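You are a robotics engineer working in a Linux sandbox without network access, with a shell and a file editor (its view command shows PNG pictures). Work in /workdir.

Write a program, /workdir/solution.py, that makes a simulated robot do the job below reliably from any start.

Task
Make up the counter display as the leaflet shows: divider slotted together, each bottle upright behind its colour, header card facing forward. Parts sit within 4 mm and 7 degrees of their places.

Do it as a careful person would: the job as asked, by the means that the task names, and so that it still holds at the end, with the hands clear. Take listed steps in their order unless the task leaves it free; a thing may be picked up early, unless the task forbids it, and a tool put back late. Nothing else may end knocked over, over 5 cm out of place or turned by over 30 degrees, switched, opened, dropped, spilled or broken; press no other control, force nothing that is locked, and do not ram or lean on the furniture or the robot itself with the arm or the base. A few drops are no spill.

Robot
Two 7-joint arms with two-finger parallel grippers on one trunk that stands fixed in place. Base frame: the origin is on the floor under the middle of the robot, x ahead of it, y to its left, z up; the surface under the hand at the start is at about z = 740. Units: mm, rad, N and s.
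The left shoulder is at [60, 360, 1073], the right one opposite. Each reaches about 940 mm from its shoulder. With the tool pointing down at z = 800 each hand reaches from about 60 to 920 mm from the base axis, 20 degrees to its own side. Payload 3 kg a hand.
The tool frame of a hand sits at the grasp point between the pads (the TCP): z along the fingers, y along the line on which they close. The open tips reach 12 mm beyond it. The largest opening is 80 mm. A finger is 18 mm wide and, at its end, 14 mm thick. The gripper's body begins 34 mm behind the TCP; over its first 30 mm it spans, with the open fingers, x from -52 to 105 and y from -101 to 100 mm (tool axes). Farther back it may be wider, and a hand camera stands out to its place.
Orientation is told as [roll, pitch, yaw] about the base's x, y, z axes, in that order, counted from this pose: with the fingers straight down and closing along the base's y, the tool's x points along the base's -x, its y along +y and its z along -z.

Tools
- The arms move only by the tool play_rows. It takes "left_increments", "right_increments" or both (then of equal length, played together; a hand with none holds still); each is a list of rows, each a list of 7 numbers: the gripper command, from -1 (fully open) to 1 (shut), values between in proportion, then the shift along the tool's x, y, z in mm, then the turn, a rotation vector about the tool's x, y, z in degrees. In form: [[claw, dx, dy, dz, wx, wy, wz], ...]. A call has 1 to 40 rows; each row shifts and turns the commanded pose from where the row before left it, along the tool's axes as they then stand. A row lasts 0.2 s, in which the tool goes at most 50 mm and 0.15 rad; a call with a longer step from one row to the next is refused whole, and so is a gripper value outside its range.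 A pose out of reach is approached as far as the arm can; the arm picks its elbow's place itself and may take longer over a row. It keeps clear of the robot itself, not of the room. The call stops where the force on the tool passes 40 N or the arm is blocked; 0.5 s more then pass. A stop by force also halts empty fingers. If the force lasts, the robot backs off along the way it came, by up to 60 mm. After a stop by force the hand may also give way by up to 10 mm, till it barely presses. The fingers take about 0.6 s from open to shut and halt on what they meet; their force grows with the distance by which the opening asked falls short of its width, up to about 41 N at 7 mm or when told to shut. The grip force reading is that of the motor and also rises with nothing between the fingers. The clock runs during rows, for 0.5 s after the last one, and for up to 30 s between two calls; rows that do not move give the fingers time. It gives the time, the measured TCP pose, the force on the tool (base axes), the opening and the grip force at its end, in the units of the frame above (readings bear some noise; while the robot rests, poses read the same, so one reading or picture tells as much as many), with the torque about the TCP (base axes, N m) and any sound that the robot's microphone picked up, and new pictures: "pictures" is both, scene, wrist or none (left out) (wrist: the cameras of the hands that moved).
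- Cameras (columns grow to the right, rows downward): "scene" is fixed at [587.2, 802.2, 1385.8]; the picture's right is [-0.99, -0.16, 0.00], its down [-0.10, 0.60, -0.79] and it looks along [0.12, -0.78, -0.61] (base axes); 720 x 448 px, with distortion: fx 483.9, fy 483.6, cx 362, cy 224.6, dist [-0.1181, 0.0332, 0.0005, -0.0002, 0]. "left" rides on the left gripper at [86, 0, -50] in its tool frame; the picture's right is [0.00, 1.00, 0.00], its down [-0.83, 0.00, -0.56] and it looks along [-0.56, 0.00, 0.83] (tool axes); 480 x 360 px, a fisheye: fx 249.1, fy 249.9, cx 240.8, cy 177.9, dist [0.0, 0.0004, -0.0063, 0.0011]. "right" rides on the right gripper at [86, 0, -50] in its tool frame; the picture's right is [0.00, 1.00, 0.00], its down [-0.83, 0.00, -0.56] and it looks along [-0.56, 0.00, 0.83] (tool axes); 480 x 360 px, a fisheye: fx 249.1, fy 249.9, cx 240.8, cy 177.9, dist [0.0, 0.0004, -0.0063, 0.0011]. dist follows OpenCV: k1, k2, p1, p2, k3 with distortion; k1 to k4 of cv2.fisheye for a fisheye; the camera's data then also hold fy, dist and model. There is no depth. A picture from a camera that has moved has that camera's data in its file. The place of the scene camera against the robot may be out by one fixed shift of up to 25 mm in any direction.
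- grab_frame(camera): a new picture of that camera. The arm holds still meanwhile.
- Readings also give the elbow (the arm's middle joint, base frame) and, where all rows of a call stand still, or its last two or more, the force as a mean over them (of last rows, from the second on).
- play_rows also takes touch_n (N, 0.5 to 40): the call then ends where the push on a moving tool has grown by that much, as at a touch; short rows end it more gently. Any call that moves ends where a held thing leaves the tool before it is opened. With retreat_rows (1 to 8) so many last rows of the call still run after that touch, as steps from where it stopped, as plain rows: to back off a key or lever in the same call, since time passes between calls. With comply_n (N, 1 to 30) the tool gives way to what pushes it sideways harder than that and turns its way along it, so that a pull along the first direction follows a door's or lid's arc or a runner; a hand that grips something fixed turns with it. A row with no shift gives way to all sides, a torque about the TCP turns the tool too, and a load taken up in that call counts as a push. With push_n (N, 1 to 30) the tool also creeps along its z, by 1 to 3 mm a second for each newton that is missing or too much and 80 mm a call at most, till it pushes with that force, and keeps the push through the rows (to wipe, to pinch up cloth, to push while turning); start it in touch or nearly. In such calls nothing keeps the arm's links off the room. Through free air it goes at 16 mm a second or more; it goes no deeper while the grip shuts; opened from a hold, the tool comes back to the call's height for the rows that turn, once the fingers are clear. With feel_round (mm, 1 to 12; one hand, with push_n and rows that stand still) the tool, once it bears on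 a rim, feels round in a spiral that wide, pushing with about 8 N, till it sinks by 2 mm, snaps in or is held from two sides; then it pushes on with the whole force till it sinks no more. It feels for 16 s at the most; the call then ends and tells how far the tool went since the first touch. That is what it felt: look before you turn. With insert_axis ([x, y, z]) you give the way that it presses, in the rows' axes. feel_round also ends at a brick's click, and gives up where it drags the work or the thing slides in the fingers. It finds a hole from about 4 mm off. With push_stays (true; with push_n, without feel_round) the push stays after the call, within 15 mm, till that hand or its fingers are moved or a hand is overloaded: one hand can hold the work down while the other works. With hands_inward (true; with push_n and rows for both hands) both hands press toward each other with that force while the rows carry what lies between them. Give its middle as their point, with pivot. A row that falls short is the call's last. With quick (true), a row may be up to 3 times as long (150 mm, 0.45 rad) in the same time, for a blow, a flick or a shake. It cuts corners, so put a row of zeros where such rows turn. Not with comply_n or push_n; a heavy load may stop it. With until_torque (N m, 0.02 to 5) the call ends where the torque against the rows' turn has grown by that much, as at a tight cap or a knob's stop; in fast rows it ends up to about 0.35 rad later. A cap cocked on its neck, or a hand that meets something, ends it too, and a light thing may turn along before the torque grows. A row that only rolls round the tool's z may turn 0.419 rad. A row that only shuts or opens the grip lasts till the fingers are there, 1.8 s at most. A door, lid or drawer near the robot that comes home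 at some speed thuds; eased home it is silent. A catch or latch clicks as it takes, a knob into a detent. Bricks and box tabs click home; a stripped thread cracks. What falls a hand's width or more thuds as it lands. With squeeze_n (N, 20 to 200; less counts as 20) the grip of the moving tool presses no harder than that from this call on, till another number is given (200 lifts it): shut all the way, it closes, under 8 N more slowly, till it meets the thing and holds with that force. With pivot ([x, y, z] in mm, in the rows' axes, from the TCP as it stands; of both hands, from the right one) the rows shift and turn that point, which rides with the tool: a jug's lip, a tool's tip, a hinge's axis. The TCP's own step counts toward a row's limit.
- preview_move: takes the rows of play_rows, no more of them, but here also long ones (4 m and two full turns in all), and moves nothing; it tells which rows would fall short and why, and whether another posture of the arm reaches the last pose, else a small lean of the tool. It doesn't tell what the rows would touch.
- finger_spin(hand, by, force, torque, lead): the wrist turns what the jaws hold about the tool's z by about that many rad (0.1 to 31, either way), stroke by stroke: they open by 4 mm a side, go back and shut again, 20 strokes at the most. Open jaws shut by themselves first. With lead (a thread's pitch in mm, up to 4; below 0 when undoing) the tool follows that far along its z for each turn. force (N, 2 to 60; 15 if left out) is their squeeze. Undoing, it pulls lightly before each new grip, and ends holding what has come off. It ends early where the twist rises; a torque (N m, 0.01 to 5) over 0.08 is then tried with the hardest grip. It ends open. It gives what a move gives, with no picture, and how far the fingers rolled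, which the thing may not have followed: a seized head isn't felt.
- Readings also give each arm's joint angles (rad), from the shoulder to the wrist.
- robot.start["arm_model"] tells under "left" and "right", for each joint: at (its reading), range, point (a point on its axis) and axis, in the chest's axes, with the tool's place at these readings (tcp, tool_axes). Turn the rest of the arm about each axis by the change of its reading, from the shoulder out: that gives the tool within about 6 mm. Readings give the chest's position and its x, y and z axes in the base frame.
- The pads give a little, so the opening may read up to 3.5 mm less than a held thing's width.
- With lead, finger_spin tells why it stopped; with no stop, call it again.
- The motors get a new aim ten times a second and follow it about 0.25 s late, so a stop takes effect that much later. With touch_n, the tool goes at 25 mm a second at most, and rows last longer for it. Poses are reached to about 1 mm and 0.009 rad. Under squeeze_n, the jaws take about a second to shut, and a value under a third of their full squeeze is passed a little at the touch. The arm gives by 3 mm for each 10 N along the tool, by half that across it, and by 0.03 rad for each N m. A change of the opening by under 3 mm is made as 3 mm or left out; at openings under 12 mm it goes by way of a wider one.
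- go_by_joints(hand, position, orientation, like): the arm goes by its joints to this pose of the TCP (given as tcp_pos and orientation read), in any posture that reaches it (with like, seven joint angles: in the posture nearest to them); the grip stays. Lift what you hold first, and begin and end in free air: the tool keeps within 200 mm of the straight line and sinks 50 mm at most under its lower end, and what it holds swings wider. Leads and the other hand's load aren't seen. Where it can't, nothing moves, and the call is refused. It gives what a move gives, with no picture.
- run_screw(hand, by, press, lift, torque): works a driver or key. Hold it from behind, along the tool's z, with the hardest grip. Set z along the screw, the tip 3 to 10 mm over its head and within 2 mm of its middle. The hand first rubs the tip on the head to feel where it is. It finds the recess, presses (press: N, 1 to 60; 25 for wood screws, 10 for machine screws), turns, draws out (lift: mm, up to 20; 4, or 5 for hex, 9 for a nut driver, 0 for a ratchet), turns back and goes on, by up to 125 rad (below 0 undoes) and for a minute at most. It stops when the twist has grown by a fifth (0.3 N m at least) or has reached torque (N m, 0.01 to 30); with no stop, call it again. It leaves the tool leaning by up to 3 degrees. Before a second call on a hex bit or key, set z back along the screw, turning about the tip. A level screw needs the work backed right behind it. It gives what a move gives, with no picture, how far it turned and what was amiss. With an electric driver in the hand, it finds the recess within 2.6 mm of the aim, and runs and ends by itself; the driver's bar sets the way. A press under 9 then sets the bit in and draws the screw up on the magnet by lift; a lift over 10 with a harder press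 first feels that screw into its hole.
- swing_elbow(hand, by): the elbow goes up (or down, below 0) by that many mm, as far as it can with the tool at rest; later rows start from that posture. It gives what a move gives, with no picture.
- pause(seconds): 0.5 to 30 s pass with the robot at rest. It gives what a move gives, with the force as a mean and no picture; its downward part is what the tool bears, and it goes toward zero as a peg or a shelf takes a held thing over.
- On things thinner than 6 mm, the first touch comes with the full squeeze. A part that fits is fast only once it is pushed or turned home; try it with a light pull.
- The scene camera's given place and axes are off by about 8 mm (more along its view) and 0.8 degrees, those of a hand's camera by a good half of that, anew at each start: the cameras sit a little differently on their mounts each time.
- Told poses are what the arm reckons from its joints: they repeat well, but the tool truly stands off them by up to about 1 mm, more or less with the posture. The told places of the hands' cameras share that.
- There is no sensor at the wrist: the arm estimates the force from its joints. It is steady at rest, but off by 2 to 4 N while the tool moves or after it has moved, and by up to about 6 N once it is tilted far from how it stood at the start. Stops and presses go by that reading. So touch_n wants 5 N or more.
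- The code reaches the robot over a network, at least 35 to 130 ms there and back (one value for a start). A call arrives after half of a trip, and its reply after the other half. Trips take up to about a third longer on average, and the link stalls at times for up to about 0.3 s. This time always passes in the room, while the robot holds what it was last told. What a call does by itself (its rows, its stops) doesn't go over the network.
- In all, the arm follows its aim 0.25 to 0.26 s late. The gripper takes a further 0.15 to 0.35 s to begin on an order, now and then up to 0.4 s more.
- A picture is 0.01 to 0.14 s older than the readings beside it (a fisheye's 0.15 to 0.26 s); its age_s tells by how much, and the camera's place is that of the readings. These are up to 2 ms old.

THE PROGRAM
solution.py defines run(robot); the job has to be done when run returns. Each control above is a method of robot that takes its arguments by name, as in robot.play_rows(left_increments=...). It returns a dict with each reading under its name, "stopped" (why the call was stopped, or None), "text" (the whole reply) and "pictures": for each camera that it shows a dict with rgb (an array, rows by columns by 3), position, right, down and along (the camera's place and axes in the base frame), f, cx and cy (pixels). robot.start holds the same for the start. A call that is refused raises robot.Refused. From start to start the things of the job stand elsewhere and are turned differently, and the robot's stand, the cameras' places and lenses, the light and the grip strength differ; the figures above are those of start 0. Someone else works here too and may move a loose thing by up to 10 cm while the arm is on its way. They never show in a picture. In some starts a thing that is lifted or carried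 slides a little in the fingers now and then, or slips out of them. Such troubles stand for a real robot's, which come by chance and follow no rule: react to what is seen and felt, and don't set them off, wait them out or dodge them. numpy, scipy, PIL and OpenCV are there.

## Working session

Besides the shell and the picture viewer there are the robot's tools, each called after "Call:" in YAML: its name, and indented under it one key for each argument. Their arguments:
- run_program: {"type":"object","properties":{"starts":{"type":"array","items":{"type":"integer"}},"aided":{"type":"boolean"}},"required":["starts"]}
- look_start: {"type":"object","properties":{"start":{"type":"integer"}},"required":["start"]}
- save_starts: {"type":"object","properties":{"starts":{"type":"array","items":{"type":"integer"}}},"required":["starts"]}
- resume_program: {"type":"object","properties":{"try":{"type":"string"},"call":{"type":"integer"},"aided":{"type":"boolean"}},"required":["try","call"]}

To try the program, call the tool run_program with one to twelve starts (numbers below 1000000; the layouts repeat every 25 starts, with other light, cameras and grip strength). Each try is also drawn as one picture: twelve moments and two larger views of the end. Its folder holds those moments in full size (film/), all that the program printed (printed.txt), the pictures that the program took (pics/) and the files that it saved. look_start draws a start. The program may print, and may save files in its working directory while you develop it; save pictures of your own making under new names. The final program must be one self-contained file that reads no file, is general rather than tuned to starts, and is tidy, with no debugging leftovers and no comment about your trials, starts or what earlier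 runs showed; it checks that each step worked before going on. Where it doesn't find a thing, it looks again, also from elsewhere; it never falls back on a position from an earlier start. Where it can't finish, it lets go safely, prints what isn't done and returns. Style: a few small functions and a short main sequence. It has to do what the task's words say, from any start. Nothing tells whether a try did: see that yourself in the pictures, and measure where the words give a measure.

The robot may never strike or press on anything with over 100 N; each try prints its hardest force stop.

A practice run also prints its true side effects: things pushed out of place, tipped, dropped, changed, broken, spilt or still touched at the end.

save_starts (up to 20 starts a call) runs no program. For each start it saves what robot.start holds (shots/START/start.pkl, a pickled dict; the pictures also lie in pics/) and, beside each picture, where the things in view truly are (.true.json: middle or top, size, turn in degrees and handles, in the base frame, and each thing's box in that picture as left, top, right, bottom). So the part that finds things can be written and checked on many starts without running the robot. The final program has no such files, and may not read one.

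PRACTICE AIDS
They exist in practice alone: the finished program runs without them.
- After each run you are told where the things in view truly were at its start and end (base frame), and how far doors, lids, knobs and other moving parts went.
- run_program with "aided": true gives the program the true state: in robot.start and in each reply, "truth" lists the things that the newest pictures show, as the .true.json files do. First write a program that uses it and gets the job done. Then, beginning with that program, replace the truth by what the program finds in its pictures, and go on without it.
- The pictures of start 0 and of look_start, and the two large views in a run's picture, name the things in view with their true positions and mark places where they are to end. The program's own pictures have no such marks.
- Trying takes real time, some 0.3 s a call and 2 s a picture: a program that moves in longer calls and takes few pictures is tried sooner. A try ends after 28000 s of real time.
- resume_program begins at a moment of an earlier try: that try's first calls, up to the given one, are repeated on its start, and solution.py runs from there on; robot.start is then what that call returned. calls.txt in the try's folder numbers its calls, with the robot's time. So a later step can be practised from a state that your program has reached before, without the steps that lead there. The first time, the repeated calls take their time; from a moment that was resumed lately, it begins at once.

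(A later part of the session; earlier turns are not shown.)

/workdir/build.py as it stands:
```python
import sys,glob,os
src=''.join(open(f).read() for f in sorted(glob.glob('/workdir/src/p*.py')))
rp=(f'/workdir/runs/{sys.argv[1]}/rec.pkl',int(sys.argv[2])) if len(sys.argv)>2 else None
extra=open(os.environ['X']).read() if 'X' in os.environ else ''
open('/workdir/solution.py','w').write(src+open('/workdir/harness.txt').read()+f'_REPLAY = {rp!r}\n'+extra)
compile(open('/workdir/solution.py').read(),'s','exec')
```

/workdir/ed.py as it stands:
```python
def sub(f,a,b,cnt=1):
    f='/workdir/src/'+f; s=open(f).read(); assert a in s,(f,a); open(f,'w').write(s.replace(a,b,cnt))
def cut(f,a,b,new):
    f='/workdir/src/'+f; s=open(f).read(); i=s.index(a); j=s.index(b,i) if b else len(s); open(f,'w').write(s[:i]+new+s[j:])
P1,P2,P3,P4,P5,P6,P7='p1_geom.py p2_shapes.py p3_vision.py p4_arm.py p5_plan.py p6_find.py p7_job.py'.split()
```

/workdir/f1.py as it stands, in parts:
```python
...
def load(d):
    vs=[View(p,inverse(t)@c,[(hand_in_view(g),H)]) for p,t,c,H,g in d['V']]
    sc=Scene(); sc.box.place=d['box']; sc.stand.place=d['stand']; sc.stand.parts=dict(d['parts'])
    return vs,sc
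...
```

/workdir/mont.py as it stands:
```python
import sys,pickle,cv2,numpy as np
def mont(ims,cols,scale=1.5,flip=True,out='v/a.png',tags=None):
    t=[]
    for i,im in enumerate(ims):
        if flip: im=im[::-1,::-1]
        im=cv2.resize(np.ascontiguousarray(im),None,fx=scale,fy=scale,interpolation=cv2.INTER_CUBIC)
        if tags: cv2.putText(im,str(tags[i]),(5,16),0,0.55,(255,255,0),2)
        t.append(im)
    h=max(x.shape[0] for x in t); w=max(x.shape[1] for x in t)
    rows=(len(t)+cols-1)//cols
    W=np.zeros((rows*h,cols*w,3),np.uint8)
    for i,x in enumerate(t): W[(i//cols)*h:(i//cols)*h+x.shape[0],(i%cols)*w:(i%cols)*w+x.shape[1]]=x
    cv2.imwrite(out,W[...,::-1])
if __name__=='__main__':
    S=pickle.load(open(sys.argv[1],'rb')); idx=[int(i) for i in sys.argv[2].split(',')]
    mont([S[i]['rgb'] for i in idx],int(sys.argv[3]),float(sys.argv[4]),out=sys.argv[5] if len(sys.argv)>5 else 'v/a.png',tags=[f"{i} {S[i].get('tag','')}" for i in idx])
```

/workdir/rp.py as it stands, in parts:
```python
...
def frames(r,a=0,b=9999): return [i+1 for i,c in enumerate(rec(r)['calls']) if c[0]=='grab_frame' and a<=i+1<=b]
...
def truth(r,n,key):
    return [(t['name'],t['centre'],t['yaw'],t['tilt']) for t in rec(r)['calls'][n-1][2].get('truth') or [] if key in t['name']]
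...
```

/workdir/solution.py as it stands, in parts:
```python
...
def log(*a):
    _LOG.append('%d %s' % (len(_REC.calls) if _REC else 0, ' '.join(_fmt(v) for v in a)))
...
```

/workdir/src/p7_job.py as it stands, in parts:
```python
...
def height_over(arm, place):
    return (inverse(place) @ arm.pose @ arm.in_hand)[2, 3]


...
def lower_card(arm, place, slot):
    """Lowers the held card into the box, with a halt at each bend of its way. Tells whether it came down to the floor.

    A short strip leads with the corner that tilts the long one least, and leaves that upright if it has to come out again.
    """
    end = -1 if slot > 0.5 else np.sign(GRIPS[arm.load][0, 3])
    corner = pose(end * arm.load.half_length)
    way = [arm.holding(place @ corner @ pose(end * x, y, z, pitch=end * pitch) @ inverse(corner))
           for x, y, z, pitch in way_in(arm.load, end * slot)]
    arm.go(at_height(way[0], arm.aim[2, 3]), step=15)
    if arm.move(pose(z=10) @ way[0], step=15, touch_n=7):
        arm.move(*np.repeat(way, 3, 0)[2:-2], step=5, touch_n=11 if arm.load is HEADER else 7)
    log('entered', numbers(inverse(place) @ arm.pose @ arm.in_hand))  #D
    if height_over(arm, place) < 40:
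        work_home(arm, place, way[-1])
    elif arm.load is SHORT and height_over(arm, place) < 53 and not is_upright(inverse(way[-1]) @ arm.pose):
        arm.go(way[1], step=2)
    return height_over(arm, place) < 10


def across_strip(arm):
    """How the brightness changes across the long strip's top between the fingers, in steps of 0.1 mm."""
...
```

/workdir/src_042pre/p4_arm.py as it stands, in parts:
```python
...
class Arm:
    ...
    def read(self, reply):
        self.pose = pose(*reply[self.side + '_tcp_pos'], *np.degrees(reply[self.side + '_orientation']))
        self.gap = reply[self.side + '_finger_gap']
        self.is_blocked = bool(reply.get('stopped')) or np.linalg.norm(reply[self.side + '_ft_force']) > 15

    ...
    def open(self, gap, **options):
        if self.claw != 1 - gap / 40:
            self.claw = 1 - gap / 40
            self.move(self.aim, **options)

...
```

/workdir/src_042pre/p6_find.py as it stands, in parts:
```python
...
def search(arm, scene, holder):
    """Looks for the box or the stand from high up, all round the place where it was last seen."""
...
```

```bash
cd /workdir; W=170 ./lg 044_start204 144 215 all | grep -v swing; python - <<'E'
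from rp import *
r='044_start204'
for n in frames(r,110,220): print(n, truth(r,n,'long'), truth(r,n,'box'))
E
```

```text
144 drawn 0.91 0.48
145   l [635.2 -63.9 901.7 0.0 -0.1 136.5] e [0.5 -0.4 -0.6 -0.2 0.1 -0.1] g 2.90 F (0.50 1.20 -0.50) 
147 confirm box [608.9 -38.6 46.6] moved [0.3 -0.4 0.1] 0.98
147 corner -2.10 0.05 1.10 -0.42
147 looks right True
147 long [-0.1 -1.1 0.0 0.0 0.0 -0.2] 0.55
148   l [587.1 -30.5 901.5 0.0 3.9 136.6] e [0.0 -0.2 -0.5 -0.1 -0.1 -0.0] g 2.90 F (1.40 0.30 -0.10) 
149   l [587.1 -30.5 848.0 0.0 3.9 136.6] e [-0.2 0.4 0.5 -0.1 -0.1 -0.0] g 2.90 F (0.40 1.20 0.80) 
150   l [592.7 -23.3 778.7 0.0 -0.1 136.6] e [-2.7 9.3 52.6 -0.1 4.5 -0.0] g 2.90 F (0.40 0.20 0.20) TOUCH 7
150 entered [-3.1 9.2 57.5 -0.1 4.5 -0.0]
151   l [588.3 -32.0 896.3 -0.1 4.4 136.6] e [-0.6 0.0 0.1 0.0 0.0 -0.0] g 2.90 F (0.30 0.50 -1.70) 
152   l [489.8 27.6 980.0 0.0 0.0 -55.9] e [0.3 0.4 0.1 0.1 0.1 -0.3] g 2.90 F (2.50 -0.50 -0.90) 
156 from side [-1.1 -1.7 1.0] 0.84 near [-1.1 -1.6 0.9] 0.84
157   l [635.3 -63.7 902.0 0.0 0.0 136.6] e [-0.4 -0.1 -0.3 -0.0 -0.2 -0.0] g 2.90 F (0.10 0.60 0.40) 
159 confirm box [608.9 -38.4 46.6] moved [0.1 0.1 -0.0] 0.98
159 corner -1.10 -0.15 1.14 -0.42
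159 looks right True
159 long [0.3 -0.5 0.0 0.0 0.0 -0.1] 0.57
160   l [587.2 -30.1 901.9 0.0 4.0 136.6] e [0.3 0.3 -0.4 0.1 0.0 -0.1] g 2.90 F (0.30 0.10 -0.40) 
161   l [587.2 -30.1 848.3 0.0 4.0 136.6] e [-0.1 0.1 -0.2 0.2 -0.1 -0.0] g 2.90 F (0.50 1.30 0.30) 
162   l [593.2 -23.4 779.0 0.0 0.0 136.6] e [-2.4 8.5 52.6 0.1 4.5 0.0] g 2.90 F (1.30 2.00 0.60) TOUCH 7
162 entered [-2.8 8.5 57.5 0.1 4.5 0.0]
163   l [589.1 -31.2 896.6 0.1 4.5 136.6] e [-0.0 0.1 -0.6 0.0 -0.1 -0.1] g 2.90 F (0.70 1.80 -0.80) 
164   l [489.8 27.6 980.0 0.0 0.0 -55.9] e [0.2 0.3 0.6 0.1 0.2 -0.3] g 2.90 F (2.20 0.30 -0.20) 
168 from side [-1.4 -2.2 1.0] 0.82 near [-1.4 -2.2 0.9] 0.82
169   l [635.1 -63.3 902.0 0.0 0.0 136.6] e [-0.2 0.4 -0.1 0.1 -0.1 0.0] g 2.90 F (0.00 0.30 0.20) 
171 confirm box [608.8 -38.7 46.6] moved [-0.2 -0.1 0.0] 0.98
171 corner -0.70 -0.55 1.12 -0.39
171 looks right True
171 long [0.3 -1.2 0.0 0.0 0.0 -0.1] 0.56
172   l [587.5 -31.3 902.0 0.0 4.0 136.6] e [0.4 -0.7 -0.0 0.2 -0.1 0.1] g 2.90 F (1.30 0.20 -0.70) 
173   l [587.5 -31.3 848.3 0.0 4.0 136.6] e [0.3 -0.1 -0.5 0.1 -0.1 -0.0] g 2.90 F (-0.20 0.20 0.20) 
174   l [592.9 -24.0 779.0 0.0 0.0 136.6] e [-2.4 8.2 52.9 0.0 4.4 -0.0] g 2.90 F (1.10 0.70 1.60) TOUCH 7
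174 entered [-2.7 8.2 57.8 0.0 4.4 -0.0]
175   l [589.0 -31.6 896.9 0.0 4.4 136.6] e [-0.2 -0.5 -0.6 0.0 0.0 -0.0] g 2.90 F (1.00 1.20 -1.40) 
176   l [489.8 27.6 980.0 0.0 0.0 -55.9] e [0.3 0.3 0.2 -0.3 0.1 -0.4] g 2.90 F (1.30 0.60 -0.70) 
180 from side [-1.5 -1.9 1.1] 0.88 near [-1.5 -1.9 1.1] 0.86
181   l [635.0 -63.5 902.0 0.0 0.0 136.6] e [-1.0 0.2 -0.7 0.0 -0.3 0.1] g 2.90 F (0.10 0.30 0.10) 
183 confirm box [609.2 -38.7 46.6] moved [0.2 -0.3 -0.0] 0.98
183 corner -0.70 -0.45 1.08 -0.43
183 looks right True
183 long [0.4 -1.2 0.0 0.0 0.0 -0.3] 0.61
184   l [587.1 -30.4 901.8 0.0 4.0 136.6] e [-0.1 -0.2 0.2 -0.0 0.0 0.3] g 2.90 F (1.10 0.00 -1.10) 
185   l [587.1 -30.4 848.3 0.0 4.0 136.6] e [-0.6 0.2 -0.2 -0.0 0.0 0.3] g 2.90 F (0.80 1.30 1.10) 
186   l [592.6 -23.2 779.0 0.0 0.0 136.6] e [-2.5 9.3 52.1 -0.1 4.6 -0.3] g 2.90 F (0.70 1.50 -0.10) TOUCH 7
186 entered [-2.8 9.4 57.1 -0.1 4.6 -0.3]
187   l [588.0 -31.6 896.1 -0.1 4.6 136.3] e [-0.2 -0.4 0.4 0.0 0.1 0.0] g 2.90 F (0.00 0.60 -0.70) 
188   l [489.8 27.6 980.0 0.0 0.0 -55.9] e [0.0 0.4 -0.4 0.1 0.2 0.1] g 2.90 F (0.40 1.10 -0.70) 
192 from side [-1.4 -1.8 0.8] 0.85 near [-1.4 -1.8 0.8] 0.85
193   l [635.4 -63.6 902.0 0.0 0.0 136.6] e [-0.4 0.3 -1.1 0.3 0.0 -0.1] g 2.90 F (0.70 0.60 -1.10) 
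195 confirm box [608.9 -38.7 46.7] moved [-0.2 0.3 0.1] 0.98
195 corner -1.30 -0.55 1.10 -0.45
195 looks right True
195 long [-0.1 -3.5 0.0 0.0 0.0 0.4] 0.55
196   l [588.8 -33.0 901.7 0.0 4.0 136.7] e [-0.4 -0.3 0.3 0.2 -0.2 -0.2] g 2.90 F (0.80 0.00 -1.10) 
197   l [588.8 -33.0 848.3 0.0 4.0 136.7] e [-0.2 0.3 -0.5 0.2 -0.2 -0.1] g 2.90 F (0.60 0.60 0.60) 
198   l [593.0 -24.6 779.0 0.0 0.0 136.7] e [0.3 8.7 36.2 -0.2 0.6 -0.1] g 2.90 F (0.60 0.00 -0.70) TOUCH 25
198 entered [2.0 8.6 39.4 -0.2 0.6 -0.1]
199   l [593.0 -24.6 779.0 0.0 0.0 136.7] e [-0.0 6.4 28.6 -0.0 0.5 -0.2] g 2.90 F (0.10 -0.90 -0.90) TOUCH 4
199 seated [1.8 6.5 31.8 0.0 0.5 -0.2]
200   l [593.0 -24.6 809.1 0.0 0.0 136.7] e [0.2 0.7 0.1 -0.1 -0.1 0.1] g 2.90 F (0.60 0.10 -1.10) 
201   l [593.0 -24.6 779.0 0.0 0.0 136.7] e [-0.6 1.0 25.0 -0.1 0.0 0.1] g 2.90 F (-0.80 2.70 5.10) TOUCH 4
201 seated [1.5 0.9 28.0 -0.1 0.0 0.1]
202   l [593.0 -24.6 805.5 0.0 0.0 136.7] e [0.1 0.1 -0.7 -0.1 -0.1 0.1] g 2.90 F (0.70 1.30 0.00) 
203   l [593.0 -24.6 779.0 0.0 0.0 136.7] e [-0.8 -0.2 25.0 -0.1 0.0 0.2] g 2.90 F (0.20 0.20 1.90) TOUCH 3
203 seated [1.3 -0.3 28.0 -0.1 0.0 0.2]
204   l [593.0 -24.6 805.5 0.0 0.0 136.7] e [0.9 0.3 -0.4 -0.1 -0.1 -0.4] g 2.90 F (0.70 0.20 -0.60) 
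205   l [593.0 -24.6 779.0 0.0 0.0 136.7] e [-0.1 -0.1 24.7 -0.1 0.0 -0.3] g 2.90 F (0.60 1.40 0.10) TOUCH 3
205 seated [2.0 -0.1 27.7 -0.1 0.0 -0.3]
206   l [593.0 -24.6 805.2 0.0 0.0 136.7] e [0.6 0.3 -0.6 0.3 -0.3 0.1] g 2.90 F (0.60 0.90 -0.60) 
207   l [592.8 -24.5 870.1 0.1 -0.1 136.7] e [0.1 -0.0 -0.4 0.2 -0.2 0.1] g 2.90 F (0.20 0.30 -0.70) 
208   l [489.8 27.6 980.0 0.0 0.0 -55.9] e [0.0 0.2 -0.2 0.1 0.0 0.2] g 2.90 F (0.70 0.20 -0.80) 
212 from side [-1.7 -1.8 0.9] 0.83 near [-1.6 -1.8 0.8] 0.83
213   l [635.0 -63.3 902.0 0.0 0.0 136.7] e [-0.3 -0.4 -0.4 0.1 -0.1 0.4] g 2.90 F (0.10 0.60 -0.30) 
215 confirm box [606.4 -36.9 47.0] moved [-0.4 3.1 0.3] 0.98
215 corner -0.80 -0.20 1.18 -0.46
215 looks right True
215 long [0.1 0.2 0.0 0.0 0.0 0.2] 0.35
215 SETBACK the long strip doesn't stand
111 [('long divider strip', [614.0, -44.0, 773.0], 46.0, 0)] [('counter box', [608.0, -38.0, 771.0], 47.0, 0)]
113 [('long divider strip', [614.0, -44.0, 773.0], 46.0, 0)] [('counter box', [608.0, -38.0, 771.0], 47.0, 0)]
115 [('long divider strip', [614.0, -44.0, 773.0], 46.0, 0)] [('counter box', [608.0, -38.0, 771.0], 47.0, 0)]
123 [('long divider strip', [614.0, -44.0, 773.0], 46.0, 0)] [('counter box', [608.0, -38.0, 771.0], 47.0, 0)]
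127 [('long divider strip', [614.0, -44.0, 773.0], 46.0, 0)] [('counter box', [608.0, -38.0, 771.0], 47.0, 0)]
132 [('long divider strip', [614.0, -44.0, 773.0], 46.0, 0)] [('counter box', [608.0, -38.0, 771.0], 47.0, 0)]
138 [('long divider strip', [614.0, -44.0, 773.0], 46.0, 0)] [('counter box', [608.0, -38.0, 771.0], 47.0, 0)]
144 [('long divider strip', [614.0, -44.0, 773.0], 46.0, 0)] [('counter box', [608.0, -38.0, 771.0], 47.0, 0)]
147 [('long divider strip', [614.0, -44.0, 773.0], 46.0, 0)] [('counter box', [608.0, -38.0, 771.0], 47.0, 0)]
155 [('long divider strip', [614.0, -44.0, 773.0], 46.0, 1)] [('counter box', [608.0, -38.0, 771.0], 47.0, 0)]
159 [('long divider strip', [614.0, -44.0, 773.0], 46.0, 1)] [('counter box', [608.0, -38.0, 771.0], 47.0, 0)]
167 [('long divider strip', [614.0, -44.0, 773.0], 47.0, 0)] [('counter box', [608.0, -38.0, 771.0], 47.0, 0)]
171 [('long divider strip', [614.0, -44.0, 773.0], 47.0, 0)] [('counter box', [608.0, -38.0, 771.0], 47.0, 0)]
179 [('long divider strip', [614.0, -44.0, 773.0], 47.0, 0)] [('counter box', [608.0, -38.0, 771.0], 47.0, 0)]
183 [('long divider strip', [614.0, -44.0, 773.0], 47.0, 0)] [('counter box', [608.0, -38.0, 771.0], 47.0, 0)]
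191 [('long divider strip', [614.0, -44.0, 773.0], 47.0, 1)] [('counter box', [608.0, -38.0, 771.0], 47.0, 0)]
195 [('long divider strip', [614.0, -44.0, 773.0], 47.0, 1)] [('counter box', [608.0, -38.0, 771.0], 47.0, 0)]
211 [('long divider strip', [598.0, -29.0, 745.0], 47.0, 90)] [('counter box', [606.0, -36.0, 771.0], 47.0, 0)]
215 [('long divider strip', [598.0, -29.0, 745.0], 47.0, 90)] [('counter box', [606.0, -36.0, 771.0], 47.0, 0)]
218 [('long divider strip', [598.0, -29.0, 745.0], 47.0, 90)] [('counter box', [606.0, -36.0, 771.0], 47.0, 0)]
220 [('long divider strip', [598.0, -29.0, 745.0], 47.0, 90)] [('counter box', [606.0, -36.0, 771.0], 47.0, 0)]
```

```bash
cd /workdir; W=150 ./lg 043_start210 168 215 | grep -v confirm; echo; W=150 ./lg 044_start205 251 300 | grep -v confirm; grep -n -A22 "^def lower_card" src_042pre/p7_job.py; grep -h seated runs/04[234]*/log.txt | wc -l; cat t54.py
```

```text
168 drawn 0.95 0.53
171 corner 2.10 -0.00 0.98 -0.57
171 looks right False
176 from side [-0.0 -4.6 -10.4] 0.77 near [6.0 -0.1 0.5] 0.60
187 from side [0.1 -0.2 -0.2] 0.78 near [-0.0 -0.5 0.2] 0.79
190 corner 0.90 -0.05 1.09 -0.56
190 looks right True
190 long [-0.7 0.6 0.0 0.0 0.0 -0.5] 0.77
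194 seated [-2.0 0.7 -1.1 -0.1 -0.1 -0.2]
202 find_card short strip 1 [-0.4 -3.1 4.0 0.0 0.0 90.3] 0.84
207 find_card short strip 2 [-0.6 -56.0 8.0 -1.5 0.0 -0.0] 0.85

251 drawn 0.95 0.28
254 corner 5.80 -2.00 1.16 -0.50
254 looks right False
259 from side [-2.1 -5.7 -18.0] 0.96 near [10.0 -1.4 3.6] 0.61
270 from side [1.6 1.2 1.2] 0.92 near [1.5 1.1 1.3] 0.92
273 corner 1.00 -0.35 1.22 -0.55
273 looks right True
273 long [0.8 -0.8 0.0 0.0 0.0 -0.2] 0.64
276 entered [1.6 -0.2 3.8 -0.1 0.1 -0.3]
277 seated [1.5 0.0 -0.6 -0.1 0.1 -0.3]
285 find_card short strip 3 [46.7 -3.2 4.0 0.0 0.0 89.8] 0.62
287 cpu 37.29
266:def lower_card(arm, place, slot):
267-    """Lowers the held card into the box, with a halt at each bend of its way. Tells whether it came down to the floor."""
268-    end = np.sign(GRIPS[arm.load][0, 3])
269-    corner = pose(end * arm.load.half_length)
270-    way = [arm.holding(place @ corner @ pose(end * x, y, z, pitch=end * pitch) @ inverse(corner))
271-           for x, y, z, pitch in way_in(arm.load, slot)]
272-    arm.go(at_height(way[0], arm.aim[2, 3]), step=15)
273-    if (arm.move(pose(z=10) @ way[0], step=15, touch_n=7)
274-            and arm.move(*np.repeat(way, 3, 0)[2:-2], step=5, touch_n=11 if arm.load is HEADER else 7)):
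275-        arm.move(pose(z=-9) @ way[-1], step=1.5, touch_n=5)
276-    log('seated', numbers(inverse(place) @ arm.pose @ arm.in_hand))  #D
277-    return (inverse(place) @ arm.pose @ arm.in_hand)[2, 3] < 9
278-
279-
280-def across_strip(arm):
281-    """How the brightness changes across the long strip's top between the fingers, in steps of 0.1 mm."""
282-    view, offsets = arm.look(), np.arange(-80, 81) / 10
283-    pixels = view.project(apply(arm.pose @ arm.in_hand, grid(np.arange(-24, 40, 2), offsets, [58])))
284-    return np.gradient(sample(view.smooth, pixels.reshape(-1, len(offsets), 2)).mean((0, 2)))
285-
286-
287-def stand_free(arm):
288-    """Lets the long strip come to rest between barely open fingers, until it is seen to stay upright."""
224
import glob,re,numpy as np
rows=[]
for f in sorted(glob.glob('runs/03[1-9]*/log.txt')+glob.glob('runs/04*/log.txt')):
    name=None;lg=None;cor=None
    for l in open(f):
        m=re.search(r'find_card (.*) \[',l)
        if m: name=m.group(1)
        if ' long [' in l: lg=l.split('[')[1].split()[:2]+[l.split()[-1]]
        if ' corner ' in l and 'no c' not in l: cor=l.split()[2:4]
        if 'bottle' in l: lg=None
        if ' seated ' in l and lg:
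            v=[float(x) for x in l.split('[')[1].split(']')[0].split()]
            rows.append((f[5:-8],l.split()[0],name,lg,cor,v)); lg=None
print(len(rows), sum(r[2]=='short strip 1' for r in rows))
for r in rows:
    if r[5][2]>2 : print(*r)
for k in '123':
    y=np.array([[float(x) for x in r[3]] for r in rows if r[2]=='short strip '+k]); print(k,len(y),y.mean(0),y.std(0),np.sort(y[:,2])[:8])
```

```bash
cd /workdir; cat > t58.py <<'E'
import glob,pickle,numpy as np,sys
tot={}
for d in sorted(glob.glob('runs/0[34]*')):
    try: r=pickle.load(open(d+'/rec.pkl','rb'))
    except Exception: continue
    calls=r['calls']
    if not any(c[2].get('truth') for c in calls[:5]): continue
    for i in range(1,len(calls)-2):
        a,b=calls[i-1][2],calls[i][2]
        if calls[i][0]=='play_rows' and 'left_increments' in calls[i][1] and calls[i][1]['left_increments'][0][0]==1 and a.get('left_finger_gap',0)>15 and 1.5<b['left_finger_gap']<4:
            tp=np.array(b['left_tcp_pos'])
            def near(rep):
                c=[t for t in rep.get('truth') or [] if 'strip' in t['name'] or 'header' in t['name']]
                c=[t for t in c if np.linalg.norm(np.array(t['centre'])-tp)<80]
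                return c
            A={t['name']:t for t in near(a)}
            for t in near(b):
                if t['name'] in A:
                    o=A[t['name']]; tot[t['name'][:5]]=tot.get(t['name'][:5],0)+1
                    if abs(t['tilt']-o['tilt'])>2: print(d,i+1,t['name'],o['tilt'],t['tilt'],np.subtract(t['centre'],o['centre']))
print(tot)
E
time python t58.py
```

```text
runs/040_start38 212 short divider strip 0 3 [-56.  12.   0.]
runs/044_start211 130 long divider strip 0 7 [0. 1. 6.]
{'short': 253, 'strip': 68, 'heade': 55, 'long ': 41}
real	0m4.210s
user	0m2.744s
sys	0m1.264s
```

```bash
cd /workdir; cat > t59.py <<'E'
import glob,re,numpy as np
rows={}
for f in sorted(glob.glob('runs/03[1-9]*/log.txt')+glob.glob('runs/04*/log.txt')):
    name=None
    L=open(f).read().split('\n')
    for i,l in enumerate(L):
        m=re.search(r'find_card (.*) \[',l)
        if m: name=m.group(1)
        if 'bottle' in l: name=None
        if ' seated ' in l and name:
            v=[float(x) for x in l.split('[')[1].split(']')[0].split()]
            rows.setdefault(name[:5],[]).append((v[2],f[5:-8],l.split()[0]))
for k,v in rows.items():
    z=np.array([a[0] for a in v]); print(k,len(z),np.percentile(z[z<10],[0,5,50,95,100])); print([a for a in v if 2<a[0]<30])
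E
python t59.py
```

```text
long  67 [-0.5   -0.385  0.2    0.885  8.   ]
[(22.6, '031_start9', '186'), (10.0, '044_start211', '140'), (7.8, '044_start211', '142'), (7.9, '044_start211', '144'), (8.0, '044_start211', '146')]
short 188 [-1.1   -0.5   -0.1    0.575  2.9  ]
[(23.8, '031_start7', '250'), (25.8, '037_start28', '169'), (23.3, '037_start35', '226'), (2.6, '040_start40', '181'), (15.9, '041_start40', '226'), (23.0, '042_start203', '237'), (2.6, '042_start205', '207'), (16.3, '042_start205', '237'), (24.1, '042_start206', '191'), (13.1, '043_start205', '200'), (2.4, '043_start205', '217'), (2.9, '043_start205', '257'), (2.6, '043_start205', '295'), (16.0, '043_start212', '174'), (15.8, '043_start212', '218'), (28.0, '044_start204', '201'), (28.0, '044_start204', '203'), (27.7, '044_start204', '205')]
heade 34 [-0.6  -0.3   0.15  0.67  1.  ]
[]
```

```bash
cd /workdir; python - <<'E'
from ed import *
sub(P7,"    return height_over(arm, place) < 10\n\n\ndef across","    return height_over(arm, place) < 4\n\n\ndef across")
E
python build.py; cp -r src src_045
```

```text
(no output)
```

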